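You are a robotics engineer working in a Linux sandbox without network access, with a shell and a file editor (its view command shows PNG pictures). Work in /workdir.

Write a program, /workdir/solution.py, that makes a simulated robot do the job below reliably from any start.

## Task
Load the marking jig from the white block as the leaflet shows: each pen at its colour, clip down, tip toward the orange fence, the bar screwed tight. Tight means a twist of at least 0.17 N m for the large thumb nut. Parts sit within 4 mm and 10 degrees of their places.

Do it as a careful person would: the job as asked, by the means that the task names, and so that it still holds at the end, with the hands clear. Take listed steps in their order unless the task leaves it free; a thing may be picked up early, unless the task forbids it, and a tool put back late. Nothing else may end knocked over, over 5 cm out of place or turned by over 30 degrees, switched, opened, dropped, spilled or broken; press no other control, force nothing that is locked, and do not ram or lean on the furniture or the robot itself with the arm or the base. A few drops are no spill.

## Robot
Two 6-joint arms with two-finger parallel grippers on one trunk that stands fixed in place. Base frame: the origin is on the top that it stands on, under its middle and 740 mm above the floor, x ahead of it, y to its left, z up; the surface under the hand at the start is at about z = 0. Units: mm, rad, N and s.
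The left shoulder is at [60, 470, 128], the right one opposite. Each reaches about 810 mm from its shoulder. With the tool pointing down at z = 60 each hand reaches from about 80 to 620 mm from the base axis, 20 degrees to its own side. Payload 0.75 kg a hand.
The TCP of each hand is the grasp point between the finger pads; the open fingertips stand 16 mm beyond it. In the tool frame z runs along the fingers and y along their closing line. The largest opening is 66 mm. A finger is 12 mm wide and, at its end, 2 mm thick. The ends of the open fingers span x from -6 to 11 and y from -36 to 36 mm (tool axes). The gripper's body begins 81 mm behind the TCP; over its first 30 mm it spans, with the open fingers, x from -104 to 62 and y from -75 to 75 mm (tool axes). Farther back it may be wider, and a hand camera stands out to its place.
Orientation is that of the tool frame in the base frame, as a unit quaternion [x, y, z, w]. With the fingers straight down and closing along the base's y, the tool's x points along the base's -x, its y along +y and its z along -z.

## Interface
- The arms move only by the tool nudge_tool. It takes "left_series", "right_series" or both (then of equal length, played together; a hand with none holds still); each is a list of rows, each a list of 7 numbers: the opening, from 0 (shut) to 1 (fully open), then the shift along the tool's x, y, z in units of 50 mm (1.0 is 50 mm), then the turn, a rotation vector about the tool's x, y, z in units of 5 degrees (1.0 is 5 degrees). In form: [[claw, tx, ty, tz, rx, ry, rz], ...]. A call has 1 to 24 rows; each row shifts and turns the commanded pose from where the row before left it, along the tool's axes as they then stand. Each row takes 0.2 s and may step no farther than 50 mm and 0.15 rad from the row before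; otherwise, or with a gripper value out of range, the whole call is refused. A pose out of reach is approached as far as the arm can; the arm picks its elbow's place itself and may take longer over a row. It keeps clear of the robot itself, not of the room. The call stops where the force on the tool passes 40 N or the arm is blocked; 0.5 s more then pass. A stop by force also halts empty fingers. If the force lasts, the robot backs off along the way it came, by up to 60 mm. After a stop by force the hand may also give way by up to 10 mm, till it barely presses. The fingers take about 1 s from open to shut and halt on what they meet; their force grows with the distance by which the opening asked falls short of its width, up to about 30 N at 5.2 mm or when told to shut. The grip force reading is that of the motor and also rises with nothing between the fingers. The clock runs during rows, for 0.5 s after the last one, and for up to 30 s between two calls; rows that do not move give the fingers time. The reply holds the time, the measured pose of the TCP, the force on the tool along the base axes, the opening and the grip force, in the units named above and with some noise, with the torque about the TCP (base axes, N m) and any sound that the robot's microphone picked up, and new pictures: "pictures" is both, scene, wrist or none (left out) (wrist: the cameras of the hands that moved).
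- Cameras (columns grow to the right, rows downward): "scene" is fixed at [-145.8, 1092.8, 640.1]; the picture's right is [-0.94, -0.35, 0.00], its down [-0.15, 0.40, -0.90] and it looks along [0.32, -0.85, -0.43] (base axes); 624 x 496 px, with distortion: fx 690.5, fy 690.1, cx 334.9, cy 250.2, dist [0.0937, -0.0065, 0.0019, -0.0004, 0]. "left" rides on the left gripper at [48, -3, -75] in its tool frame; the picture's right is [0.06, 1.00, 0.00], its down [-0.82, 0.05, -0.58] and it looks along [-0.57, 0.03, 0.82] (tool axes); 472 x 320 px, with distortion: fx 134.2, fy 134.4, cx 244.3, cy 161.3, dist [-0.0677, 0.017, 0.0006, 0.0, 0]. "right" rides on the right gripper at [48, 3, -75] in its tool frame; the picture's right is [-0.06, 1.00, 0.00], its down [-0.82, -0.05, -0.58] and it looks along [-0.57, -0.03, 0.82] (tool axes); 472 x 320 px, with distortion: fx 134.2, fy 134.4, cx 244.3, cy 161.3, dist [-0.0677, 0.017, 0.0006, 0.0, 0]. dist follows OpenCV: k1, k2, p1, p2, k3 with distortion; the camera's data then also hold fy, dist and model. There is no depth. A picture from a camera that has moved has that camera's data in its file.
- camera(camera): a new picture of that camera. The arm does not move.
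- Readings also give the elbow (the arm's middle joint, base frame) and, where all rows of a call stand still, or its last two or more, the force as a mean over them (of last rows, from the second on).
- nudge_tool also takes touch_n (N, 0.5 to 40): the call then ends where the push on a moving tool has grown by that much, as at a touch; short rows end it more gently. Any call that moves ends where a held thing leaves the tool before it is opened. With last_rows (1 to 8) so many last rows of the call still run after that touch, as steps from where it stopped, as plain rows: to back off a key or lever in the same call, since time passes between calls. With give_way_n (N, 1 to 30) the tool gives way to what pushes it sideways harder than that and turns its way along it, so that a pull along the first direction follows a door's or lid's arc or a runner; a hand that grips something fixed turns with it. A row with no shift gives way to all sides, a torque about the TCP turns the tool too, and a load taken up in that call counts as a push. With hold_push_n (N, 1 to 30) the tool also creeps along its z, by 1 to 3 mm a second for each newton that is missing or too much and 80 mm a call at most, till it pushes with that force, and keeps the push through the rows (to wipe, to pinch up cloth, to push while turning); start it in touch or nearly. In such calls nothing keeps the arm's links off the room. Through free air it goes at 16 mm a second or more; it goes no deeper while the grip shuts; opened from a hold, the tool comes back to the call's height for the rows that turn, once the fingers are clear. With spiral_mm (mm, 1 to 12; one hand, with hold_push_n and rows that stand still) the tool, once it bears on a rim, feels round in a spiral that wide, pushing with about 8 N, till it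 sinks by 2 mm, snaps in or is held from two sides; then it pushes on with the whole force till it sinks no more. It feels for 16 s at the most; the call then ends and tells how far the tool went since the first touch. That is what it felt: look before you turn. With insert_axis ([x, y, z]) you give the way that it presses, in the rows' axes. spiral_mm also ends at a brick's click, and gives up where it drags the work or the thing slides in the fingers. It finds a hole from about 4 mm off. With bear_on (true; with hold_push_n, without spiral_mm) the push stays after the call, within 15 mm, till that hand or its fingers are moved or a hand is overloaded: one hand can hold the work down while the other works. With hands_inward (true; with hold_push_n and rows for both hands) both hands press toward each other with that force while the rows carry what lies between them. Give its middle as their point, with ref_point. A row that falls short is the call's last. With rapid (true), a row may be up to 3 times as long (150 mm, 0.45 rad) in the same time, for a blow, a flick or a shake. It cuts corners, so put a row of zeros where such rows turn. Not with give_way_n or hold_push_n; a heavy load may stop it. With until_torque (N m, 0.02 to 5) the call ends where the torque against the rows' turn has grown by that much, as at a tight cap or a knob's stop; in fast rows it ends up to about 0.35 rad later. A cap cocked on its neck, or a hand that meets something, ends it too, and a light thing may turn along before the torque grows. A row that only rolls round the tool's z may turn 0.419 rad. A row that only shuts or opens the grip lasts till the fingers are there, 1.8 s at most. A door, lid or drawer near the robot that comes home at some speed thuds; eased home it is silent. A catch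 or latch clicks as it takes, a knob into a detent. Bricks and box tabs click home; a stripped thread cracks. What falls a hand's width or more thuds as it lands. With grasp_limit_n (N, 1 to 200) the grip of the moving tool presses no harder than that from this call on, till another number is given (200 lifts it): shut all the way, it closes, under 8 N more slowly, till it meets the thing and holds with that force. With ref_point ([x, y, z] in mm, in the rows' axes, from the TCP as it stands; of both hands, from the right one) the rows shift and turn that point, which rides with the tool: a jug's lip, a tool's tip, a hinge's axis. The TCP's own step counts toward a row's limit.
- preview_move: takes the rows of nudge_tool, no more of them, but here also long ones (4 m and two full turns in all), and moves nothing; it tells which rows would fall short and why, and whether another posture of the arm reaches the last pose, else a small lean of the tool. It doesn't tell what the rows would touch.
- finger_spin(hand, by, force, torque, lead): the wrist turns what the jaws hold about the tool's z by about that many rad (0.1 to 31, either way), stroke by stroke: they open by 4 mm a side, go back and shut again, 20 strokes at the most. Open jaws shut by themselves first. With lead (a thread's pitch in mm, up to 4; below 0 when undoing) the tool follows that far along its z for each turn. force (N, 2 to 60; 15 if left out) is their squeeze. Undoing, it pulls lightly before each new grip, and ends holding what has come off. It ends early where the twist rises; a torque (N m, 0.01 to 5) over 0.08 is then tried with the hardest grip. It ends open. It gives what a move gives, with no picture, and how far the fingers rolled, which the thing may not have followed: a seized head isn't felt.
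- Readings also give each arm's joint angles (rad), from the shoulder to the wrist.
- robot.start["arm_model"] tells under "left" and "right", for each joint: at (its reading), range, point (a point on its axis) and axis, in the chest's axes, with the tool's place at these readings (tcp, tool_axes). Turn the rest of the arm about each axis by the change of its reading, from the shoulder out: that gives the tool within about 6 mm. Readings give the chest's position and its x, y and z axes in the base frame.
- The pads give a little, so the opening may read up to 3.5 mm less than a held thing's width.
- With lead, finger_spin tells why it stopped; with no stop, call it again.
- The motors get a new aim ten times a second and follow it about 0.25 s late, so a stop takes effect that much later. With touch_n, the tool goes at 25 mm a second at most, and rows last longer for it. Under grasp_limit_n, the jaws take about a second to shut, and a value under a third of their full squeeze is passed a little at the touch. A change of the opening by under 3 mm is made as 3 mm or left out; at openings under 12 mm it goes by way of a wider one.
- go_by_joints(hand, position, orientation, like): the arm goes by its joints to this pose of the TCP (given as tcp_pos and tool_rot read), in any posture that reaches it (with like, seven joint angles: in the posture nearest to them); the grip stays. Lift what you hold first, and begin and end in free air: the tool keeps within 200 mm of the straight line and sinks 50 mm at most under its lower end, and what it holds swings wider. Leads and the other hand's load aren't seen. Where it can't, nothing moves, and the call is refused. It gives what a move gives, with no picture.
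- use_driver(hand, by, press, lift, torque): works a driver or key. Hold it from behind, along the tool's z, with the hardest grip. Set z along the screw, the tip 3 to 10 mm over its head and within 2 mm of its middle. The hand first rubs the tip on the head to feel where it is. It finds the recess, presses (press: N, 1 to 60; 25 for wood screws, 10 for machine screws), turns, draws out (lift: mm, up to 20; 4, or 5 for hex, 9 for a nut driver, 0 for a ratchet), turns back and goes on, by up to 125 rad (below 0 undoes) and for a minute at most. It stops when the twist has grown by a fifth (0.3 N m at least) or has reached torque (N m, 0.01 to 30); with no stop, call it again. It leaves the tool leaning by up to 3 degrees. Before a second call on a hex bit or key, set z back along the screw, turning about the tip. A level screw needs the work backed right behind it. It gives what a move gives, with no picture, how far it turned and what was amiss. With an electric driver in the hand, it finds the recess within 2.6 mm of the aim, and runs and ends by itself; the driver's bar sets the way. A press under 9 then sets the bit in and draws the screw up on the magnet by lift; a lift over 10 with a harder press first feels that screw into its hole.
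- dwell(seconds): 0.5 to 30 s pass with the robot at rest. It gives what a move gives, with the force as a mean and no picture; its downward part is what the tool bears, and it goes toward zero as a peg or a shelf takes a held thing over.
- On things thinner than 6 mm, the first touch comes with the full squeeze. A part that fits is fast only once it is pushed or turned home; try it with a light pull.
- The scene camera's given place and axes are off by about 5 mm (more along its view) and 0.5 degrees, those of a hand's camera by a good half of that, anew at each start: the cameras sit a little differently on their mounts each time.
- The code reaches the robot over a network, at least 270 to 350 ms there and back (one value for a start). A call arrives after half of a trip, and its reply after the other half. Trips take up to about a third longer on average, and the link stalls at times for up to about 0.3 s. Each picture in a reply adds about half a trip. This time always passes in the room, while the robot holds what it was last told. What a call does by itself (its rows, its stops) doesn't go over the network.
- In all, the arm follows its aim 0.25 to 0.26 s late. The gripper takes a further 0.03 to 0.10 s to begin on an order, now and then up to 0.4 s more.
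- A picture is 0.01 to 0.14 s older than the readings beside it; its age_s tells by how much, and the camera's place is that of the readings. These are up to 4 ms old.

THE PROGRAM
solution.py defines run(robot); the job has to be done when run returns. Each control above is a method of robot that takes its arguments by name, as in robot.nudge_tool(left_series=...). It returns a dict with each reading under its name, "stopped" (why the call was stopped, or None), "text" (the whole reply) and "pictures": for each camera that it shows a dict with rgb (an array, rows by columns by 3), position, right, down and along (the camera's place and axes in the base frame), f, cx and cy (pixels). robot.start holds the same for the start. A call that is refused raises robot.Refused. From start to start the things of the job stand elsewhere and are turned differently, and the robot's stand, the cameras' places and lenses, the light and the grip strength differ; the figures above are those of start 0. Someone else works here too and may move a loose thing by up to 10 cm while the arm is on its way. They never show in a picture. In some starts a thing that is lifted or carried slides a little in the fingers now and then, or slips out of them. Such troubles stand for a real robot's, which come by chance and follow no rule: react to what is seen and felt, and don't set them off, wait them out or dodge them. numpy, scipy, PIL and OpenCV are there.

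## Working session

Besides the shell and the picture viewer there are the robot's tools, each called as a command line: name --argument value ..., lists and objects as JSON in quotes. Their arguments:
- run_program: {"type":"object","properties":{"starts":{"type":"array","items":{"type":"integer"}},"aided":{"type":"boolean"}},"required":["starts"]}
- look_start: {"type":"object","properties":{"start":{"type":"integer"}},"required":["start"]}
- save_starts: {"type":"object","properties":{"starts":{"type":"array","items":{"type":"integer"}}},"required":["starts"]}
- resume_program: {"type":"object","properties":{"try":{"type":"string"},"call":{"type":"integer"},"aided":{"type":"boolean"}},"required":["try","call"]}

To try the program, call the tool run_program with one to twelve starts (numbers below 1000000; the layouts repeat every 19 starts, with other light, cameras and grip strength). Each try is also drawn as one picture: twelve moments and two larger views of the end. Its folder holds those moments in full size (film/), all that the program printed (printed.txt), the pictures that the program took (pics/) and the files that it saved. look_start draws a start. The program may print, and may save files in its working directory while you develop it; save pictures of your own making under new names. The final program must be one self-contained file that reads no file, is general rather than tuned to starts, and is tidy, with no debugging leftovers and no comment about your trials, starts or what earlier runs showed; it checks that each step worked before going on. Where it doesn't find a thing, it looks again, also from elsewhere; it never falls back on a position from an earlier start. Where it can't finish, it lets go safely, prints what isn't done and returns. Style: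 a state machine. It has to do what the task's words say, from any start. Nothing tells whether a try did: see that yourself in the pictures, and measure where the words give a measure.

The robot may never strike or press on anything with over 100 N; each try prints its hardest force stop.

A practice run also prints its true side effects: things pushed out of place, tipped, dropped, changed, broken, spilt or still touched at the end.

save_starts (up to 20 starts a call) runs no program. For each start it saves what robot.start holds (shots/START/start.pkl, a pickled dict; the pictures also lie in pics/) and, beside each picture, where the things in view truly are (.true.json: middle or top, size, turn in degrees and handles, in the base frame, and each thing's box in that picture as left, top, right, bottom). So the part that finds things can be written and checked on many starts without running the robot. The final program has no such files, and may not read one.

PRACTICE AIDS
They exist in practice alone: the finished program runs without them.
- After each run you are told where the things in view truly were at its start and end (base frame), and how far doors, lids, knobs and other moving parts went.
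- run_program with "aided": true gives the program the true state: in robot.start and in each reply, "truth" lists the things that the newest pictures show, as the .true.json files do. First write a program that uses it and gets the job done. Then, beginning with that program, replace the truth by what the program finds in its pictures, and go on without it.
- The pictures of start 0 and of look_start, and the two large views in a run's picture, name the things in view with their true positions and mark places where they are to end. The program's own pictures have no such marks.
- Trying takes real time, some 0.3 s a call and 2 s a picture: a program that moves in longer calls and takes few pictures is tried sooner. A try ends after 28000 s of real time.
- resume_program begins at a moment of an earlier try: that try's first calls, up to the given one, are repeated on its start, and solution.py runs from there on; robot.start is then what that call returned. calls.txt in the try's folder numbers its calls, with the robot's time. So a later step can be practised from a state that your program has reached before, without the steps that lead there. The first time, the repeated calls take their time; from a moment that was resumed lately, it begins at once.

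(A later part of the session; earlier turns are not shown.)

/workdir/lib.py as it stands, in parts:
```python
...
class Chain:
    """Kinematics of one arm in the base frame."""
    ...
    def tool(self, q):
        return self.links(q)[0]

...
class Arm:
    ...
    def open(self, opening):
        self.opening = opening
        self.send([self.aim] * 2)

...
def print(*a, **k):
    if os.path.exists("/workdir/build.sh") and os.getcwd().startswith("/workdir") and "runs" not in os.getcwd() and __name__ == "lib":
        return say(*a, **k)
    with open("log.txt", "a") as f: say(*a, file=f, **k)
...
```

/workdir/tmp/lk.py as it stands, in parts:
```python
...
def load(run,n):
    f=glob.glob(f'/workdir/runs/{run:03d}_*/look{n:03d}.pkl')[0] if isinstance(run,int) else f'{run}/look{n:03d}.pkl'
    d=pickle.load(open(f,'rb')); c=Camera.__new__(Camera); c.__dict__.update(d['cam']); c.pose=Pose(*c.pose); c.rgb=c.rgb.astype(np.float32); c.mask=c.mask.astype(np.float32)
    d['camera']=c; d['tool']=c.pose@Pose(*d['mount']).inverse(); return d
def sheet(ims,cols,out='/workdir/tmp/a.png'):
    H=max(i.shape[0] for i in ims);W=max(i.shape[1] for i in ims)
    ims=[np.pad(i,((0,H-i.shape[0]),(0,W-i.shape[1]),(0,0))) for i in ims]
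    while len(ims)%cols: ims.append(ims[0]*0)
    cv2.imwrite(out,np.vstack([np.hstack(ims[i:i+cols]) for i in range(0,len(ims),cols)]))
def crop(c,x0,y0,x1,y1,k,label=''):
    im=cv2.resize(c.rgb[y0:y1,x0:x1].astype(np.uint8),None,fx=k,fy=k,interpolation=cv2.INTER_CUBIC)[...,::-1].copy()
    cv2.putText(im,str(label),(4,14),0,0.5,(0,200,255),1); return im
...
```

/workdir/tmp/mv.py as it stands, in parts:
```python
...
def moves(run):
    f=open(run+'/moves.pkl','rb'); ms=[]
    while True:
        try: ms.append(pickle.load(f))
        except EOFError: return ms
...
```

run_program --starts '[139,142,143,145]' --aided true

```text
start 139: the program ran to its end; ended at 1237 s after 587 calls; force stops 0; side effects: none; picture: runs/040_start139/film.png
truly, at the start (base frame, mm): thick pen middle [301.0, 231.0, 76.0], turned 8.0 degrees; thick pen middle [259.0, 280.0, 76.0], turned -14.0 degrees; thick pen middle [385.0, 230.0, 76.0], turned 20.0 degrees; thick pen middle [385.0, 279.0, 76.0], turned 0.0 degrees; thick pen middle [259.0, 231.0, 76.0], turned -6.0 degrees; thick pen middle [301.0, 279.0, 76.0], turned 12.0 degrees; thick pen middle [427.0, 232.0, 76.0], turned -18.0 degrees; thick pen middle [343.0, 231.0, 76.0], turned 5.0 degrees; thick pen middle [427.0, 278.0, 76.0], turned 16.0 degrees; thick pen middle [343.0, 279.0, 76.0], turned -9.0 degrees; clamp bar middle [467.0, -4.0, 22.0], turned -89.0 degrees; large thumb nut middle [152.0, -278.0, 8.0], turned 91.0 degrees; large thumb nut middle [241.0, -184.0, 8.0], turned -145.0 degrees; leaflet middle [609.0, 71.0, 133.0], turned -85.0 degrees; ink refill middle [304.0, -386.0, 52.0], turned -90.0 degrees; ink refill middle [254.0, -386.0, 52.0], turned -90.0 degrees
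truly, at the end (base frame, mm): thick pen middle [313.0, 117.0, 27.0], turned -90.0 degrees; thick pen middle [313.0, 65.0, 27.0], turned 90.0 degrees; thick pen middle [313.0, 91.0, 27.0], turned -90.0 degrees; thick pen middle [313.0, 13.0, 27.0], turned 90.0 degrees; thick pen middle [312.0, 39.0, 27.0], turned 90.0 degrees; thick pen middle [311.0, -39.0, 27.0], turned -90.0 degrees; thick pen middle [311.0, -13.0, 27.0], turned -90.0 degrees; thick pen middle [312.0, -65.0, 27.0], turned -90.0 degrees; thick pen middle [313.0, -117.0, 27.0], turned -90.0 degrees; thick pen middle [312.0, -91.0, 27.0], turned -90.0 degrees; clamp bar middle [346.0, 0.0, 41.0], turned -90.0 degrees; large thumb nut middle [347.0, -147.0, 55.0], turned 69.0 degrees; large thumb nut middle [347.0, 147.0, 55.0], turned 57.0 degrees; ink refill middle [254.0, -386.0, 52.0], turned -90.0 degrees; ink refill middle [304.0, -386.0, 52.0], turned -90.0 degrees; ink refill middle [354.0, -386.0, 52.0], turned -90.0 degrees
The jig is loaded.

start 142: the program ran to its end; ended at 2057 s after 1091 calls; force stops 0; side effects: none; picture: runs/040_start142/film.png
truly, at the start (base frame, mm): thick pen middle [301.0, 231.0, 76.0], turned 8.0 degrees; thick pen middle [259.0, 280.0, 76.0], turned -14.0 degrees; thick pen middle [385.0, 230.0, 76.0], turned 20.0 degrees; thick pen middle [385.0, 279.0, 76.0], turned 0.0 degrees; thick pen middle [259.0, 231.0, 76.0], turned -6.0 degrees; thick pen middle [301.0, 279.0, 76.0], turned 12.0 degrees; thick pen middle [427.0, 232.0, 76.0], turned -18.0 degrees; thick pen middle [343.0, 231.0, 76.0], turned 5.0 degrees; thick pen middle [427.0, 278.0, 76.0], turned 16.0 degrees; thick pen middle [343.0, 279.0, 76.0], turned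 -9.0 degrees; clamp bar middle [460.0, 0.0, 22.0], turned -90.0 degrees; large thumb nut middle [120.0, -136.0, 8.0], turned 171.0 degrees; large thumb nut middle [135.0, -292.0, 8.0], turned -152.0 degrees; leaflet middle [588.0, -17.0, 133.0], turned -91.0 degrees; ink refill middle [354.0, -386.0, 52.0], turned -90.0 degrees; ink refill middle [304.0, -386.0, 52.0], turned -90.0 degrees
truly, at the end (base frame, mm): thick pen middle [313.0, 117.0, 27.0], turned -90.0 degrees; thick pen middle [312.0, 65.0, 27.0], turned 90.0 degrees; thick pen middle [313.0, 91.0, 27.0], turned -90.0 degrees; thick pen middle [313.0, 13.0, 27.0], turned 90.0 degrees; thick pen middle [314.0, 39.0, 27.0], turned -90.0 degrees; thick pen middle [314.0, -39.0, 27.0], turned 90.0 degrees; thick pen middle [312.0, -13.0, 27.0], turned 90.0 degrees; thick pen middle [313.0, -65.0, 27.0], turned -90.0 degrees; thick pen middle [428.0, 366.0, 5.0], turned 146.0 degrees; thick pen middle [312.0, -117.0, 27.0], turned -90.0 degrees; clamp bar middle [460.0, 0.0, 22.0], turned -90.0 degrees; large thumb nut middle [120.0, -136.0, 8.0], turned 171.0 degrees; large thumb nut middle [135.0, -292.0, 8.0], turned -152.0 degrees; ink refill middle [254.0, -386.0, 52.0], turned -90.0 degrees; ink refill middle [304.0, -386.0, 52.0], turned -90.0 degrees; ink refill middle [354.0, -386.0, 52.0], turned -90.0 degrees
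lay_pen: the pen does not lie right in slot 10
turn_pen: there is no pen in hole 9
lift_stray: no grip for the grey pen
lift_stray: no grip for the grey pen
check_pens: the pen is not in slot 10
lift_stray: no grip for the grey pen
lift_stray: no grip for the grey pen
Not done: slot 9, the bar, the right nut, the left nut

start 143: the program ran to its end; ended at 1313 s after 611 calls; force stops 0; side effects: none; picture: runs/040_start143/film.png
truly, at the start (base frame, mm): thick pen middle [301.0, 281.0, 76.0], turned 8.0 degrees; thick pen middle [259.0, 330.0, 76.0], turned -14.0 degrees; thick pen middle [385.0, 280.0, 76.0], turned 20.0 degrees; thick pen middle [385.0, 329.0, 76.0], turned 0.0 degrees; thick pen middle [259.0, 281.0, 76.0], turned -6.0 degrees; thick pen middle [301.0, 329.0, 76.0], turned 12.0 degrees; thick pen middle [427.0, 282.0, 76.0], turned -18.0 degrees; thick pen middle [343.0, 281.0, 76.0], turned 5.0 degrees; thick pen middle [427.0, 328.0, 76.0], turned 16.0 degrees; thick pen middle [343.0, 329.0, 76.0], turned -9.0 degrees; clamp bar middle [495.0, -64.0, 6.0], turned 90.0 degrees; large thumb nut middle [107.0, 93.0, 8.0], turned -113.0 degrees; large thumb nut middle [420.0, 100.0, 8.0], turned -38.0 degrees; pen grip middle [405.0, -395.0, 33.0], turned -70.0 degrees; pen grip middle [355.0, -395.0, 33.0], turned -90.0 degrees; ink refill middle [404.0, -336.0, 52.0], turned -90.0 degrees
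truly, at the end (base frame, mm): thick pen middle [314.0, 167.0, 27.0], turned 90.0 degrees; thick pen middle [313.0, 115.0, 27.0], turned 90.0 degrees; thick pen middle [313.0, 141.0, 27.0], turned -90.0 degrees; thick pen middle [313.0, 63.0, 27.0], turned -90.0 degrees; thick pen middle [312.0, 89.0, 27.0], turned -90.0 degrees; thick pen middle [313.0, 11.0, 27.0], turned 90.0 degrees; thick pen middle [312.0, 37.0, 27.0], turned -90.0 degrees; thick pen middle [313.0, -15.0, 27.0], turned 90.0 degrees; thick pen middle [312.0, -67.0, 27.0], turned -90.0 degrees; thick pen middle [312.0, -41.0, 27.0], turned -90.0 degrees; clamp bar middle [347.0, 51.0, 41.0], turned 90.0 degrees; large thumb nut middle [347.0, -97.0, 55.0], turned -132.0 degrees; large thumb nut middle [347.0, 197.0, 55.0], turned -96.0 degrees; ink refill middle [254.0, -336.0, 52.0], turned -90.0 degrees; ink refill middle [304.0, -336.0, 52.0], turned -90.0 degrees; ink refill middle [354.0, -336.0, 52.0], turned -90.0 degrees
drag_bar: the bar had to be dragged clear
drag_bar: the bar had to be dragged clear
The jig is loaded.

start 145: the program ran to its end; ended at 1251 s after 577 calls; force stops 0; side effects: none; picture: runs/040_start145/film.png
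truly, at the start (base frame, mm): thick pen middle [251.0, 231.0, 76.0], turned 8.0 degrees; thick pen middle [209.0, 280.0, 76.0], turned -14.0 degrees; thick pen middle [335.0, 230.0, 76.0], turned 20.0 degrees; thick pen middle [335.0, 279.0, 76.0], turned 0.0 degrees; thick pen middle [209.0, 231.0, 76.0], turned -6.0 degrees; thick pen middle [251.0, 279.0, 76.0], turned 12.0 degrees; thick pen middle [377.0, 232.0, 76.0], turned -18.0 degrees; thick pen middle [293.0, 231.0, 76.0], turned 5.0 degrees; thick pen middle [377.0, 278.0, 76.0], turned 16.0 degrees; thick pen middle [293.0, 279.0, 76.0], turned -9.0 degrees; clamp bar middle [429.0, -112.0, 22.0], turned -91.0 degrees; large thumb nut middle [15.0, -86.0, 8.0], turned -17.0 degrees; large thumb nut middle [104.0, 39.0, 8.0], turned -96.0 degrees; pen grip middle [355.0, -445.0, 33.0], turned -70.0 degrees; ink refill middle [354.0, -386.0, 52.0], turned -90.0 degrees; pen grip middle [305.0, -445.0, 33.0], turned -90.0 degrees
truly, at the end (base frame, mm): thick pen middle [262.0, 117.0, 27.0], turned 90.0 degrees; thick pen middle [264.0, 65.0, 27.0], turned 90.0 degrees; thick pen middle [263.0, 91.0, 27.0], turned 90.0 degrees; thick pen middle [263.0, 13.0, 27.0], turned 90.0 degrees; thick pen middle [263.0, 39.0, 27.0], turned 90.0 degrees; thick pen middle [262.0, -39.0, 27.0], turned 90.0 degrees; thick pen middle [262.0, -13.0, 27.0], turned 90.0 degrees; thick pen middle [262.0, -65.0, 27.0], turned -90.0 degrees; thick pen middle [261.0, -117.0, 27.0], turned -90.0 degrees; thick pen middle [263.0, -91.0, 27.0], turned 90.0 degrees; clamp bar middle [296.0, 1.0, 41.0], turned -90.0 degrees; large thumb nut middle [297.0, -147.0, 55.0], turned 96.0 degrees; large thumb nut middle [297.0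, 147.0, 55.0], turned -102.0 degrees; ink refill middle [204.0, -386.0, 52.0], turned -90.0 degrees; ink refill middle [254.0, -386.0, 52.0], turned -90.0 degrees; ink refill middle [304.0, -386.0, 52.0], turned -90.0 degrees
The jig is loaded.
```

```bash
cd /workdir && grep -n -v "settle\|^look\|stripe" runs/040_start142/log.txt | sed -n '/slot 10/,$p' | cut -c1-220 | head -150
```

```text
159:lay_pen: the pen does not lie right in slot 10
160:== recover t 613.6 calls 295 cpu 49 9
161:== lift_stray t 626.8 calls 301 cpu 49 9
162:   stray plan left [ 1.    0.    0.52 -0.26  0.5 ] 26.0
164:   pen grey [(0.83, 0.35), (0.83, 0.35), (0.86, 0.37), (0.68, -0.15), (0.65, -0.36), (0.64, -0.11)] [ 312.77 -114.38   36.75] [1.   0.03 0.04] grey
165:   stray plan left [ 1.    0.    0.52 -0.26  0.5 ] 26.0
167:   pen grey [(0.79, 0.32), (0.81, 0.33), (0.81, 0.31), (0.65, -0.33), (0.61, -0.25), (0.59, 0.11)] [ 312.59 -114.52   37.15] [1.   0.03 0.04] grey
169:== return_pen t 653.3 calls 313 cpu 54 9
171:   hold [-4.5  -0.    1.24] 9.5 0.69
173:   hold [ 0.96 -0.    0.09] -1.0 0.79
174:== turn_pen t 681.3 calls 323 cpu 57 9
176:turn_pen: there is no pen in hole 9
177:== recover t 689.2 calls 327 cpu 58 9
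178:== check_hole t 698.6 calls 332 cpu 58 9
180:== check_hole t 702.5 calls 335 cpu 58 9
182:== check_hole t 706.2 calls 338 cpu 58 9
184:== check_hole t 710.2 calls 341 cpu 59 9
186:== check_hole t 713.9 calls 344 cpu 59 9
188:== check_hole t 718.6 calls 347 cpu 59 9
190:== check_hole t 722.2 calls 350 cpu 60 9
192:== check_hole t 726.1 calls 353 cpu 60 9
194:== search_pens t 729.9 calls 356 cpu 61 9
205:   pen grey [(0.58, -0.01), (0.47, -0.02), (0.51, 0.05), (0.75, -0.0), (0.52, 0.04), (0.57, 0.01)] [489.7   -5.68 -11.82] [-0.01 -1.   -0.  ] grey
206:   pen grey [(0.43, -0.08), (0.41, -0.0), (0.46, 0.07), (0.4, 0.06), (0.36, -0.01), (0.43, -0.02)] [473.1  164.88  39.52] [-0.23  0.94  0.26] grey
207:== lift_stray t 755.9 calls 367 cpu 66 9
208:lift_stray: no grip for the grey pen
209:== recover t 755.9 calls 367 cpu 67 9
210:== check_hole t 770.9 calls 372 cpu 67 9
212:== check_hole t 774.8 calls 375 cpu 67 9
214:== check_hole t 778.3 calls 378 cpu 68 9
216:== check_hole t 782.2 calls 381 cpu 68 9
218:== check_hole t 785.9 calls 384 cpu 69 9
220:== check_hole t 790.8 calls 387 cpu 69 9
222:== check_hole t 794.5 calls 390 cpu 69 9
224:== check_hole t 798.4 calls 393 cpu 70 9
226:== search_pens t 802.3 calls 396 cpu 70 9
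236:   pen grey [(0.62, -0.03), (0.64, 0.02), (0.64, 0.01), (0.67, -0.0), (0.68, 0.02), (0.62, 0.02)] [487.57  36.26   3.35] [-0.02 -1.    0.06] grey
237:== lift_stray t 824.1 calls 406 cpu 75 9
238:lift_stray: no grip for the grey pen
239:== recover t 824.1 calls 406 cpu 76 9
240:== check_hole t 837.8 calls 411 cpu 76 9
242:== check_hole t 841.7 calls 414 cpu 76 9
244:== check_hole t 845.3 calls 417 cpu 76 9
246:== check_hole t 849.2 calls 420 cpu 77 9
248:== check_hole t 853.0 calls 423 cpu 77 9
250:== check_hole t 857.6 calls 426 cpu 78 9
252:== check_hole t 861.3 calls 429 cpu 78 9
254:== check_hole t 865.2 calls 432 cpu 78 9
256:== turn_pen t 869.0 calls 435 cpu 79 9
258:   top 7 172 0.58 0.04 [  0.     0.25 134.  ] 0.99
260:   top 7 259 0.59 0.04 [ -0.5   0.5 134. ] 0.99
261:== lift_pen t 893.5 calls 448 cpu 80 9
267:== lay_pen t 913.5 calls 458 cpu 81 9
269:   hold [ 0.39 -0.    0.54] 0.3 0.72
272:   hold [ 0.27 -0.   -1.09] 0.3 0.71
274:   seat 9 [ 0.91 -0.22  0.85 -0.   -0.43 -0.3 ] 0.86 grey grey
275:== search_pens t 930.1 calls 467 cpu 83 9
283:   pen grey [(0.87, 0.37), (0.78, 0.31), (0.88, 0.36), (0.69, -0.36), (0.71, -0.37), (0.55, -0.3)] [ 311.85 -117.06   34.15] [ 1.   -0.   -0.04] grey
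284:== lift_stray t 949.3 calls 476 cpu 86 9
285:   stray plan left [ 1.    0.    0.52 -0.26  0.5 ] 26.0
287:   pen grey [(0.85, 0.44), (0.59, 0.3), (0.85, 0.44), (0.61, -0.45), (0.53, -0.21), (0.63, -0.06)] [ 312.46 -116.7    31.31] [ 1.   -0.01 -0.04] grey
294:== return_pen t 983.2 calls 492 cpu 88 9
296:   hold [-4.45 -0.   -1.72] 10.3 0.74
298:   hold [ 5.48 -0.    3.19] -6.7 0.82
302:== turn_pen t 1015.2 calls 505 cpu 92 8
305:   top 9 258 0.47 0.0 [ -3.75  -4.   134.  ] 0.92
307:   top 9 272 0.35 0.02 [  0.     0.25 134.  ] 0.99
308:== lift_pen t 1045.0 calls 520 cpu 93 8
311:== lay_pen t 1060.9 calls 527 cpu 95 8
313:   hold [ 0.67  0.   -0.44] 0.8 0.76
316:   hold [0.49 0.   0.11] 0.7 0.77
318:   seat 8 [ 0.91 -0.09  0.82  0.    0.38  0.11] 0.76 grey grey
319:== turn_pen t 1077.9 calls 536 cpu 97 7
321:   top 2 185 0.44 0.02 [ -0.25   0.   134.  ] 0.99
323:   top 2 80 0.35 0.03 [ -0.25  -0.5  134.  ] 0.99
324:== lift_pen t 1109.8 calls 550 cpu 98 7
327:== lay_pen t 1124.9 calls 557 cpu 99 7
329:   hold [ 0.51 -0.   -0.73] 0.4 0.84
331:   hold [ 0.46 -0.   -0.75] 0.5 0.82
333:   seat 7 [ 1.68  0.29  1.53 -0.   -0.18 -0.2 ] 0.81 black black
334:== check_pens t 1145.3 calls 566 cpu 102 7
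336:   seat 2 [-0.08  0.2   1.55  0.   -0.5  -0.31] 0.81 blue blue
337:   seat 1 [ 1.79  0.07  0.8   0.   -0.44  0.3 ] 0.76 blue None
338:   seat 0 [ 2.52  0.42 -0.23 -0.01  1.49  1.29] 0.81 blue blue
339:   seat 4 [ 1.52 -0.37  0.73  0.    0.13 -0.21] 0.77 red red
340:   seat 3 [ 2.31  0.24  0.41  0.    0.18 -0.55] 0.85 red None
342:   seat 6 [ 2.09  0.29  0.87  0.   -0.38 -0.15] 0.78 green None
343:   seat 5 [ 0.88  0.73  0.83 -0.    0.29 -0.13] 0.76 green green
344:   seat 9 [ 4.42 -1.25  0.85 -0.   -1.13 -1.21] 0.19 grey grey
345:   seat 8 [ 0.9  -0.24  0.55 -0.   -0.48 -0.04] 0.77 grey None
346:   seat 7 [ 1.83  0.2   1.38  0.   -0.04 -0.17] 0.8 black black
348:   seat 9 [-7.92 -3.06  1.66  0.   -0.4  -0.04] 0.36 grey black
350:   seat 9 [-7.3  -2.87  2.76 -0.   -0.   -0.28] 0.36 grey black
352:   seat 9 [-3.03 -3.24 -0.41 -0.   -0.02 -0.22] 0.27 grey black
353:check_pens: the pen is not in slot 10
354:== recover t 1169.7 calls 580 cpu 107 7
355:== check_hole t 1183.0 calls 586 cpu 107 7
357:== check_hole t 1186.9 calls 589 cpu 108 7
359:== check_hole t 1190.5 calls 592 cpu 108 7
361:== check_hole t 1194.1 calls 595 cpu 108 7
363:== check_hole t 1197.6 calls 598 cpu 109 7
365:== check_hole t 1201.4 calls 601 cpu 109 7
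367:== check_hole t 1206.1 calls 604 cpu 110 7
369:== check_hole t 1209.7 calls 607 cpu 110 7
371:== check_hole t 1213.5 calls 610 cpu 110 7
373:== check_hole t 1217.2 calls 613 cpu 111 7
375:== search_pens t 1221.1 calls 616 cpu 111 7
384:   pen grey [(0.87, 0.42), (0.88, 0.4), (0.86, 0.4), (0.69, -0.39), (0.67, -0.38), (0.58, -0.27)] [312.23 -90.87  32.32] [ 1.    0.   -0.03] grey
385:   pen grey [(0.32, 0.07), (0.48, -0.04), (0.31, -0.0), (0.37, -0.02), (0.41, 0.07), (0.37, 0.02)] [ 299.18 -194.99    3.07] [-1.    0.05  0.09] grey
389:   pen grey [(0.0, 0.12), (0.0, 0.16), (0.0, 0.04), (0.51, -0.17), (0.41, -0.2), (0.76, -0.1)] [438.98 376.27  10.53] [-0.55 -0.83  0.  ] None
394:   pen grey [(0.61, -0.01), (0.59, 0.03), (0.62, 0.0), (0.72, 0.0), (0.7, -0.02), (0.69, -0.01)] [488.94  24.6   -4.96] [-0.01 -1.   -0.01] grey
395:   pen grey [(0.42, 0.03), (0.42, -0.0), (0.45, 0.02), (0.38, 0.01), (0.41, 0.0), (0.46, -0.0)] [488.08 174.07   6.18] [-0.02  1.    0.07] grey
396:== lift_stray t 1256.7 calls 632 cpu 122 7
397:lift_stray: no grip for the grey pen
398:== recover t 1256.7 calls 632 cpu 123 7
399:== check_hole t 1271.7 calls 637 cpu 124 7
401:== check_hole t 1275.6 calls 640 cpu 124 7
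403:== check_hole t 1279.3 calls 643 cpu 124 7
405:== check_hole t 1283.0 calls 646 cpu 125 7
407:== check_hole t 1286.7 calls 649 cpu 125 7
409:== check_hole t 1290.5 calls 652 cpu 125 7
411:== check_hole t 1295.2 calls 655 cpu 126 7
413:== check_hole t 1298.9 calls 658 cpu 126 7
415:== check_hole t 1302.7 calls 661 cpu 127 7
417:== check_hole t 1306.5 calls 664 cpu 127 7
419:== search_pens t 1310.3 calls 667 cpu 128 7
430:   pen grey [(0.55, 0.04), (0.51, 0.04), (0.54, 0.07), (0.73, -0.0), (0.68, -0.03), (0.63, 0.01)] [489.88  -2.98 -12.9 ] [-0.   -1.   -0.01] grey
431:   pen grey [(0.37, -0.05), (0.44, -0.02), (0.38, -0.02), (0.62, 0.03), (0.55, 0.01), (0.4, 0.03)] [486.89  81.9    8.77] [ 0.02 -0.99 -0.15] grey
432:== lift_stray t 1329.2 calls 676 cpu 133 7
433:lift_stray: no grip for the grey pen
434:== recover t 1329.2 calls 676 cpu 135 7
435:== check_hole t 1344.9 calls 681 cpu 135 7
437:== check_hole t 1348.8 calls 684 cpu 135 7
439:== check_hole t 1352.6 calls 687 cpu 135 7
441:== check_hole t 1356.3 calls 690 cpu 136 7
443:== check_hole t 1360.1 calls 693 cpu 136 7
445:== check_hole t 1363.8 calls 696 cpu 136 7
447:== check_hole t 1368.4 calls 699 cpu 137 7
449:== check_hole t 1372.0 calls 702 cpu 137 7
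451:== check_hole t 1375.7 calls 705 cpu 137 7
453:== check_hole t 1379.2 calls 708 cpu 138 7
455:== search_pens t 1383.0 calls 711 cpu 138 7
463:   pen grey [(0.77, 0.39), (0.77, 0.38), (0.77, 0.38), (0.66, -0.39), (0.58, -0.32), (0.53, -0.26)] [312.37 -90.94  31.72] [ 1.    0.   -0.03] grey
467:   pen grey [(0.6, 0.04), (0.55, -0.02), (0.54, 0.01), (0.72, -0.0), (0.66, -0.05), (0.59, -0.0)] [488.43  27.44  -2.03] [-0.02 -1.    0.03] grey
468:== lift_stray t 1410.3 calls 724 cpu 144 7
469:lift_stray: no grip for the grey pen
470:== recover t 1410.3 calls 724 cpu 145 7
471:== check_hole t 1423.5 calls 729 cpu 145 7
473:== check_hole t 1427.4 calls 732 cpu 145 7
475:== check_hole t 1430.9 calls 735 cpu 145 7
```

View /workdir/runs/040_start142/film.png

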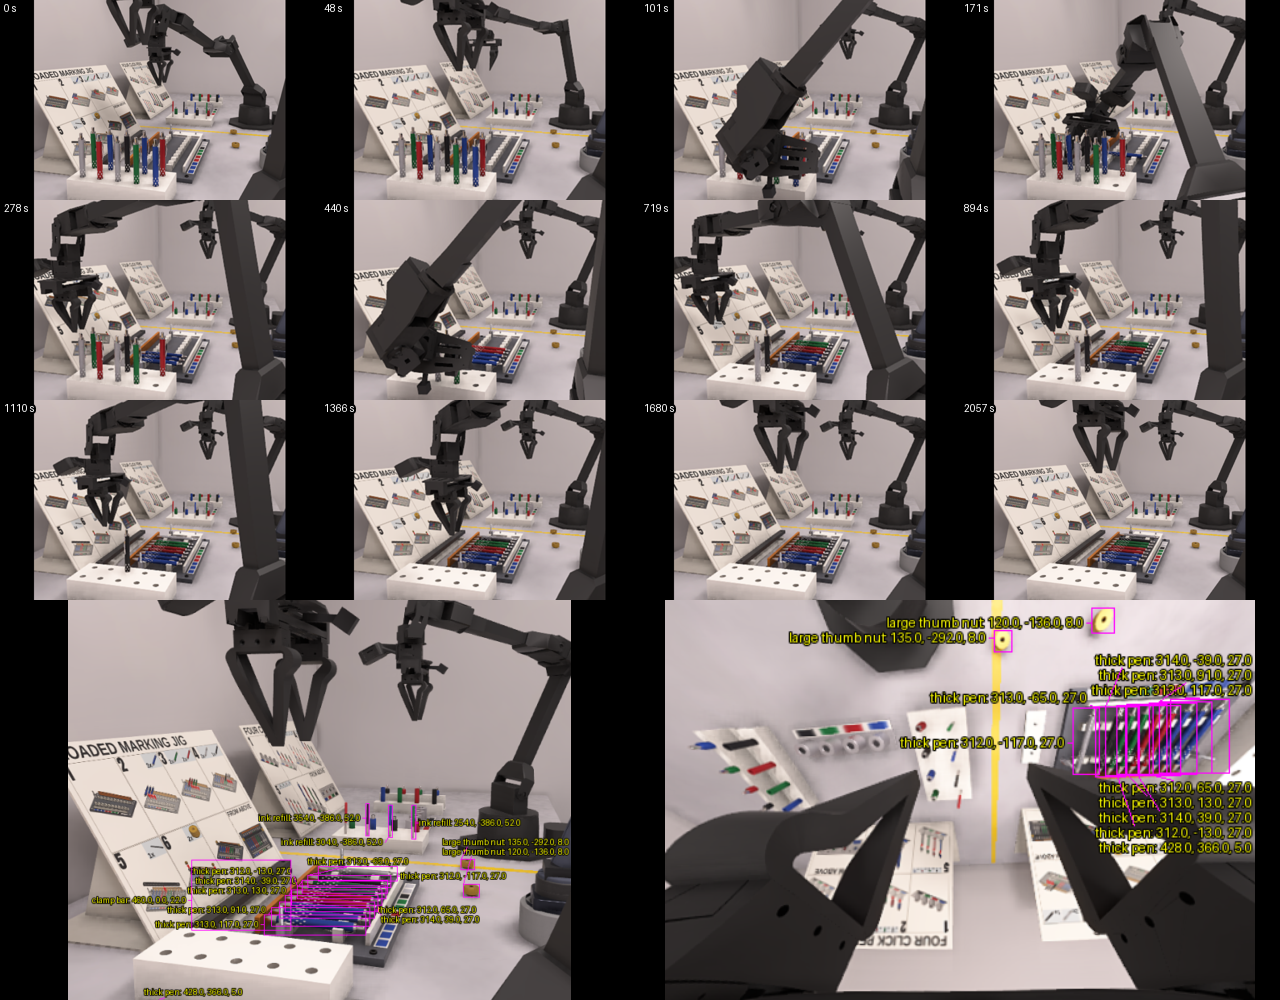

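```bash
cd /workdir && sed -n '140,178p;275,303p' runs/040_start142/log.txt | cut -c1-230
```

```text
   top 9 257 0.57 0.03 [ -0.5   0.5 134. ] 0.99
== lift_pen t 568.9 calls 271 cpu 44 9
look 65 left t=576 n=185 good=0.68 tool [ 1.  -2.8 -3.5] [-0.6  0.3 -0.1] 
look 66 left t=581 n=148 good=0.73 tool [0.  1.  0.7] [0.1 0.2 0. ] 
== lay_pen t 584.7 calls 278 cpu 46 9
look 67 left t=590 n=448 good=0.93 tool [-1.3  0.1  1.3] [0.  0.  0.2] HELD pen [-0.73 -0.66  1.64] tilt 89 yaw -68.0
   hold [0.6  0.   0.45] -0.1 0.68
      settle [ 1.4 -0.6  3.8] -> [-2.2  1.4 -2.2] [ 0.3  0.  -0.2]
      settle [-2.2  1.4 -2.2] -> [-1.8  0.9 -4.8] [ 0.4  0.2 -0.2]
      settle [-1.8  0.9 -4.8] -> [ 1.6 -1.5  4.3] [-0.9 -0.1 -0.3]
      settle [ 1.6 -1.5  4.3] -> [ 0.6  0.9 -1.5] [ 0.   0.1 -0.2]
look 68 left t=598 n=438 good=0.93 tool [0.7 0.3 0.3] [-0.   0.1 -0. ] HELD pen [-0.09 -0.34  3.25] tilt 90 yaw -74.0
   hold [0.64 0.   0.64] 1.0 0.78
look 69 left t=605 n=516 good=0.90 tool [-0.2 -0.2  0.1] [-0.   0.1 -0. ] 
   seat 9 [ 2.55  1.64  4.29  0.05 -3.85  2.02] 0.8 grey grey
look 70 left t=608 n=525 good=0.89 tool [0.  0.1 0.2] [0.  0.1 0. ] 
   seat 9 [ 3.04  1.46  4.08  0.03 -2.56  1.92] 0.79 grey grey
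look 71 left t=611 n=526 good=0.90 tool [-0.2  0.3 -0.6] [ 0.1  0.1 -0. ] 
   seat 9 [ 2.67  1.47  4.42  0.04 -3.48  2.02] 0.88 grey grey
lay_pen: the pen does not lie right in slot 10
== recover t 613.6 calls 295 cpu 49 9
== lift_stray t 626.8 calls 301 cpu 49 9
   stray plan left [ 1.    0.    0.52 -0.26  0.5 ] 26.0
look 72 left t=635 n=489 good=0.93 tool [-0.2 -0.9  0.6] [-0.1 -0.  -0.1] 
   pen grey [(0.83, 0.35), (0.83, 0.35), (0.86, 0.37), (0.68, -0.15), (0.65, -0.36), (0.64, -0.11)] [ 312.77 -114.38   36.75] [1.   0.03 0.04] grey
   stray plan left [ 1.    0.    0.52 -0.26  0.5 ] 26.0
look 73 left t=641 n=497 good=0.91 tool [0.3 0.7 0. ] [0.1 0.1 0.2] 
   pen grey [(0.79, 0.32), (0.81, 0.33), (0.81, 0.31), (0.65, -0.33), (0.61, -0.25), (0.59, 0.11)] [ 312.59 -114.52   37.15] [1.   0.03 0.04] grey
      settle [-1.1 -2.5  4.7] -> [-0.3 -1.4 -1.8] [0.1 0.1 0. ]
== return_pen t 653.3 calls 313 cpu 54 9
look 74 left t=653 n=425 good=0.92 tool [-0.  -0.1  0.4] [-0.1  0.  -0. ] HELD pen [ 0.05 -0.72  6.63] tilt 94 yaw -171.0
   hold [-4.5  -0.    1.24] 9.5 0.69
look 75 left t=661 n=125 good=0.71 tool [ 0.   1.4 -1. ] [-0.1  0.2  0. ] HELD pen [ 5.54 -0.9   5.12] tilt 7 yaw 74.0
   hold [ 0.96 -0.    0.09] -1.0 0.79
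== turn_pen t 681.3 calls 323 cpu 57 9
look 76 left t=689 n=155 good=0.80 tool [ 0.3  0.7 -0.4] [0.1 0.1 0.1] 
turn_pen: there is no pen in hole 9
== recover t 689.2 calls 327 cpu 58 9
== check_hole t 698.6 calls 332 cpu 58 9
== search_pens t 930.1 calls 467 cpu 83 9
look 114 left t=940 n=604 good=0.87 tool [1.3 1.3 0.5] [-0.1  0.3 -0. ] 
   stripe 0.82 [ 309.4  -122.05   20.  ] 0
   stripe 0.52 [285.4  225.95  20.  ] 0
   stripe 0.48 [481.9   41.45  20.  ] 90
look 115 right t=949 n=563 good=0.80 tool [-0.1  0.7 -0.8] [ 0.   0.1 -0.1] 
   stripe 0.48 [ 309.15 -116.3    20.  ] 0
   stripe 0.17 [347.42 -99.98  20.  ] 92
   pen grey [(0.87, 0.37), (0.78, 0.31), (0.88, 0.36), (0.69, -0.36), (0.71, -0.37), (0.55, -0.3)] [ 311.85 -117.06   34.15] [ 1.   -0.   -0.04] grey
== lift_stray t 949.3 calls 476 cpu 86 9
   stray plan left [ 1.    0.    0.52 -0.26  0.5 ] 26.0
look 116 left t=964 n=482 good=0.90 tool [-0.6 -0.4  0.9] [ 0.   0.1 -0. ] 
   pen grey [(0.85, 0.44), (0.59, 0.3), (0.85, 0.44), (0.61, -0.45), (0.53, -0.21), (0.63, -0.06)] [ 312.46 -116.7    31.31] [ 1.   -0.01 -0.04] grey
      settle [1.8 0.8 2.4] -> [ 1.4 -1.3  4.4] [-0.6 -0.2  0.1]
      settle [ 1.4 -1.3  4.4] -> [ 0.5 -0.1 -3.6] [0.2 0.2 0.1]
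      settle [ 0.5 -0.1 -3.6] -> [-0.2  1.5 -4.3] [ 0.8  0.2 -0.1]
      settle [-0.2  1.5 -4.3] -> [ 0.2 -3.7  3.9] [-0.5 -0.2 -0.2]
      settle [ 0.2 -3.7  3.9] -> [ 1.9 -0.8  3.9] [-0.1 -0.1  0.2]
      settle [ 1.9 -0.8  3.9] -> [ 1.3  0.3 -0.9] [0.4 0.1 0.1]
== return_pen t 983.2 calls 492 cpu 88 9
look 117 left t=983 n=412 good=0.91 tool [0.2 0.3 0.4] [-0.1  0.1  0.1] HELD pen [-0.36 -0.91  3.57] tilt 90 yaw -85.0
   hold [-4.45 -0.   -1.72] 10.3 0.74
look 118 left t=991 n=153 good=0.69 tool [-0.3  1.  -1. ] [0.1 0.1 0. ] HELD pen [ 5.09 -0.67  6.22] tilt 7 yaw 87.0
   hold [ 5.48 -0.    3.19] -6.7 0.82
      settle [-1.7  0.3 -0.5] -> [-1.6  0.3 -0.8] [-0.4  0.4  0.2]
      settle [-1.6  0.3 -0.8] -> [-1.2  0.3 -1.3] [-0.3  0.4  0.3]
      settle [-1.2  0.3 -1.3] -> [ 0.4  0.4 -0.1] [-0.2  0.   0.2]
== turn_pen t 1015.2 calls 505 cpu 92 8
look 119 left t=1022 n=160 good=0.82 tool [-0.3  0.4 -0.9] [-0.   0.1  0.2] 
```

```bash
cd /workdir && cat > tmp/t20.py <<'EOF'
import sys; sys.path.insert(0,'/workdir/tmp')
from lk import *
d='/workdir/runs/040_start142'
for n in (64,65,66,67,68,69,70,71,72,73,74,75,76,116,117,118,119):
    D=load(d,n)
    print(n,[(t['centre'].round(1).tolist(),t['tilt'],t['yaw']) for t in D['truth'] if 'pen' in t['name'] and (t['centre'][1]<-100 or t['centre'][0]>400 and t['centre'][1]>255 or t['centre'][2]>80)], D['width'])
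sheet([crop(load(d,n)['camera'],120,20,380,300,1.6,n) for n in (67,68,69,73,74,75)],3)
EOF
python3 tmp/t20.py
```

```text
64 [([428.0, 277.0, 76.0], 0, 79.0)] 24.0
65 [([428.0, 277.0, 76.0], 0, 79.0)] 26.9
66 [([427.0, 277.0, 76.0], 1, 78.0)] 10.6
67 [([312.0, -115.0, 54.0], 89, -68.0)] 10.6
68 [([313.0, -118.0, 40.0], 90, -74.0)] 10.6
69 [([314.0, -115.0, 30.0], 94, -175.0)] 17.6
70 [([314.0, -115.0, 30.0], 94, -175.0)] 17.6
71 [([314.0, -115.0, 30.0], 94, -175.0)] 17.6
72 [([314.0, -115.0, 30.0], 94, -175.0)] 25.6
73 [([314.0, -115.0, 30.0], 94, -175.0)] 25.6
74 [([314.0, -115.0, 70.0], 94, -171.0)] 10.6
75 [([427.0, 276.0, 122.0], 7, 74.0)] 10.6
76 [([428.0, 366.0, 5.0], 90, 146.0)] 25.6
116 [([428.0, 366.0, 5.0], 90, 146.0), ([313.0, -117.0, 27.0], 90, -90.0)] 25.9
117 [([428.0, 366.0, 5.0], 90, 146.0), ([313.0, -118.0, 67.0], 90, -85.0)] 10.6
118 [([428.0, 366.0, 5.0], 90, 146.0), ([430.0, 274.0, 127.0], 7, 87.0)] 10.6
119 [([428.0, 366.0, 5.0], 90, 146.0), ([427.0, 275.0, 76.0], 3, 79.0)] 25.6
```

View /workdir/tmp/a.png

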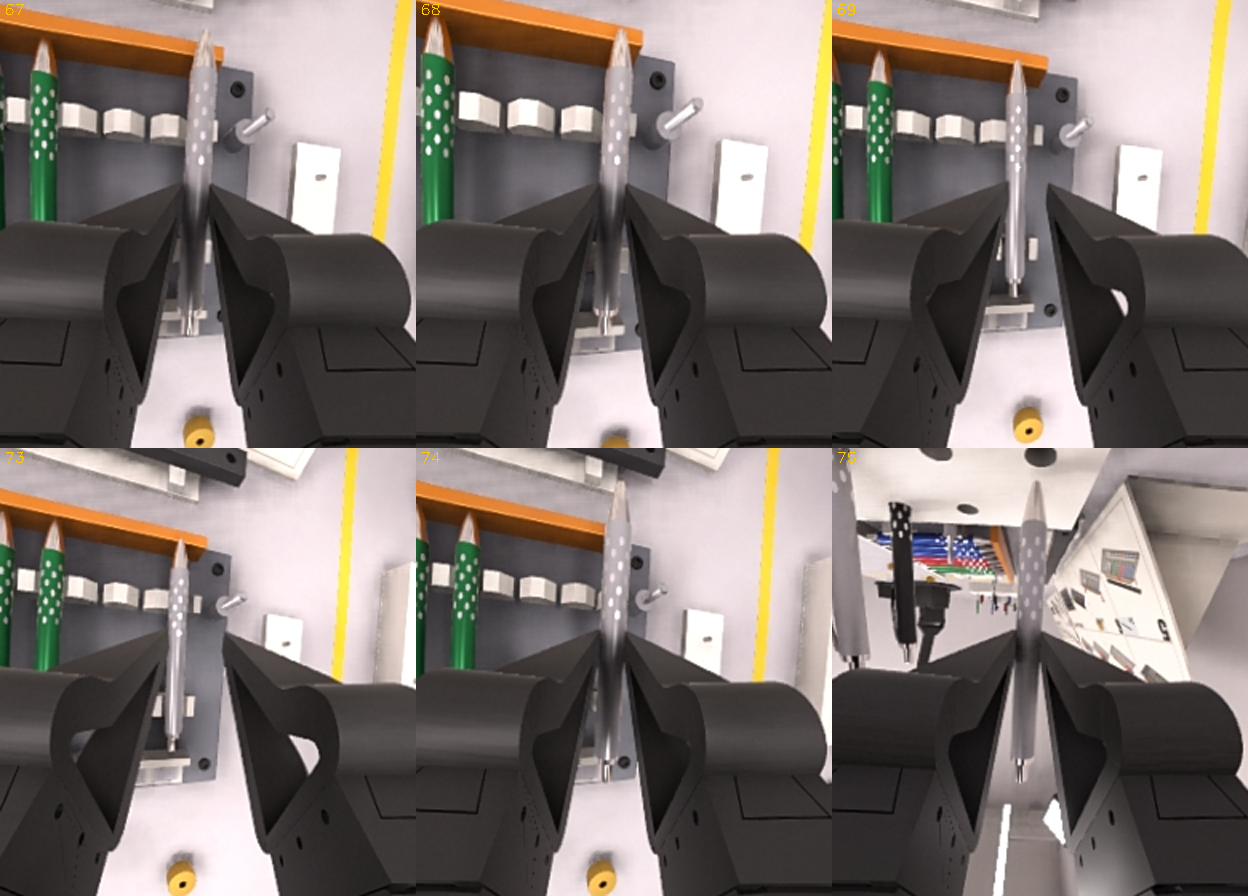

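```bash
cd /workdir && cat > tmp/t21.py <<'EOF'
import sys; sys.path.insert(0,'/workdir/tmp')
from lk import *
d='/workdir/runs/040_start142'
f=open(d+'/moves.pkl','rb'); ch=Chain('left')
while True:
    try: m=pickle.load(f)
    except EOFError: break
    if 660<m['t']<684 or 990<m['t']<1016:
        print(m['t'],ch.tool(m['aim']).p.round(1),(ch.tool(m['q']).p-ch.tool(m['aim']).p).round(1),m['F'],m['T'],m['w'],m['stopped'],m['text'][-70:] if 'heard' in m['text'] or 'thud' in m['text'] else '')
EOF
python3 tmp/t21.py; python3 -c "
import json
j=json.load(open('/workdir/start0/pics/000_scene.json')); print(j.keys())
"; ls start0/pics shots | head -30; python3 -c "
import json,glob
f=glob.glob('/workdir/shots/*/pics/*scene*.true.json')[0]; j=json.load(open(f)); print(json.dumps(j)[:900])"
```

```text
660.9 [425.7 288.7 142.6] [ -1.8  -0.8 -14.4] [6.3, 0.5, -2.5] [-0.06, 0.08, -0.15] 10.6 None 
664.8 [426.4 288.6 125.3] [-1.4 -0.3 -1.3] [0.7, 0.3, 2.4] [0.01, 0.09, -0.13] 10.6 None 
667.5 [426.  287.8 105.4] [ 3.  -1.6 16.4] [-2.8, 1.6, 21.1] [-0.04, 0.31, 0.01] 10.9 None 
673.1 [426.5 286.5 101.8] [ 3.4  0.5 16.6] [-2.8, 3.5, 20.5] [-0.3, 0.27, -0.25] 10.9 None 
676.4 [423.5 286.5  92.8] [ 5.9 -0.2 17.2] [-0.1, 2.4, 20.4] [-0.17, 0.08, 0.02] 10.6 None 
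677.8 [423.5 286.5  92.8] [-0.6  0.7 -0.7] [1.6, 0.5, 2.2] [-0.16, 0.07, -0.04] 15.7 None 
679.3 [423.5 286.5  92.8] [-0.2  0.7 -1.8] [0.7, 0.8, 2.7] [-0.14, 0.07, -0.09] 25.6 None 
681.3 [426.4 321.1 116.4] [ -5.2  -1.5 -16.3] [-0.7, -1.7, -3.0] [0.09, -0.08, 0.14] 25.6 None 
991.3 [427.4 285.  132.6] [-1.2 -1.1 -0.6] [1.0, -0.2, 2.5] [-0.06, 0.08, -0.16] 10.6 None 
995.1 [429.5 284.2 144.5] [ -2.7   0.5 -15.2] [-0.2, 0.1, -5.3] [-0.14, 0.03, -0.08] 10.6 None 
996.4 [427.7 285.2 142.5] [ -1.   -0.5 -12.9] [7.7, 0.5, -2.1] [-0.03, 0.07, -0.15] 10.6 None 
997.6 [426.  285.1 142.5] [  0.3  -0.4 -12.4] [5.0, -0.1, -1.7] [0.05, -0.03, 0.08] 10.6 None 
998.8 [425.5 285.2 142. ] [ -0.9  -0.7 -13.1] [5.5, -0.2, -1.1] [0.12, -0.03, -0.03] 10.6 None 
1001.3 [427.3 285.9 112.3] [-0.8 -0.4 -2.4] [0.7, -0.7, 1.9] [0.03, 0.06, -0.09] 10.6 None 
1007.1 [427.3 284.  103.9] [-1.2  1.3  1.7] [-4.9, 2.5, 8.7] [0.05, 0.2, -0.14] 10.6 None 
1010.3 [424.9 283.2 101.1] [1.2 0.8 4.4] [-0.8, 3.6, 11.3] [0.05, 0.12, -0.11] 10.6 None 
1011.7 [424.9 283.2 101.1] [-0.1  0.3 -0.7] [1.7, 0.6, 3.1] [-0.13, 0.07, -0.05] 15.7 None 
1013.2 [424.9 283.2 101.1] [-0.8 -0.  -1.9] [1.5, 0.5, 4.1] [0.04, 0.04, -0.04] 25.6 None 
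1015.2 [429.3 315.2 130. ] [ -3.1  -1.1 -16.7] [-1.1, -1.2, -3.4] [0.05, -0.08, 0.14] 25.6 None 
dict_keys(['position', 'right', 'down', 'along', 'f', 'cx', 'cy', 'fy', 'dist', 'model', 'age_s'])
shots:
0
1
10
11
12
13
14
15
16
17
18
2
3
4
5
6
7
8
9

start0/pics:
000_left.json
000_left.png
000_right.json
000_right.png
000_scene.json
000_scene.png
{"time_s": 0.0, "things": [{"name": "thick pen", "centre": [301.0, 231.0, 76.0], "size": [16.0, 12.0, 140.0], "yaw": 8.0, "tilt": 0, "foot_top_z": [6.0, 146.0], "box": [210, 234, 218, 279]}, {"name": "thick pen", "centre": [259.0, 280.0, 76.0], "size": [16.0, 12.0, 140.0], "yaw": -14.0, "tilt": 0, "foot_top_z": [6.0, 146.0], "box": [177, 234, 188, 280]}, {"name": "thick pen", "centre": [385.0, 230.0, 76.0], "size": [16.0, 12.0, 140.0], "yaw": 20.0, "tilt": 0, "foot_top_z": [6.0, 146.0], "box": [243, 229, 249, 272]}, {"name": "thick pen", "centre": [385.0, 279.0, 76.0], "size": [16.0, 12.0, 140.0], "yaw": 0.0, "tilt": 0, "foot_top_z": [6.0, 146.0], "box": [230, 226, 236, 269]}, {"name": "thick pen", "centre": [259.0, 231.0, 76.0], "size": [16.0, 12.0, 140.0], "yaw": -6.0, "tilt": 0, "foot_top_z": [6.0, 146.0], "box": [191, 236, 201, 284]}, {"name": "thick pen", "centre": [301.0, 279.0, 76
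```

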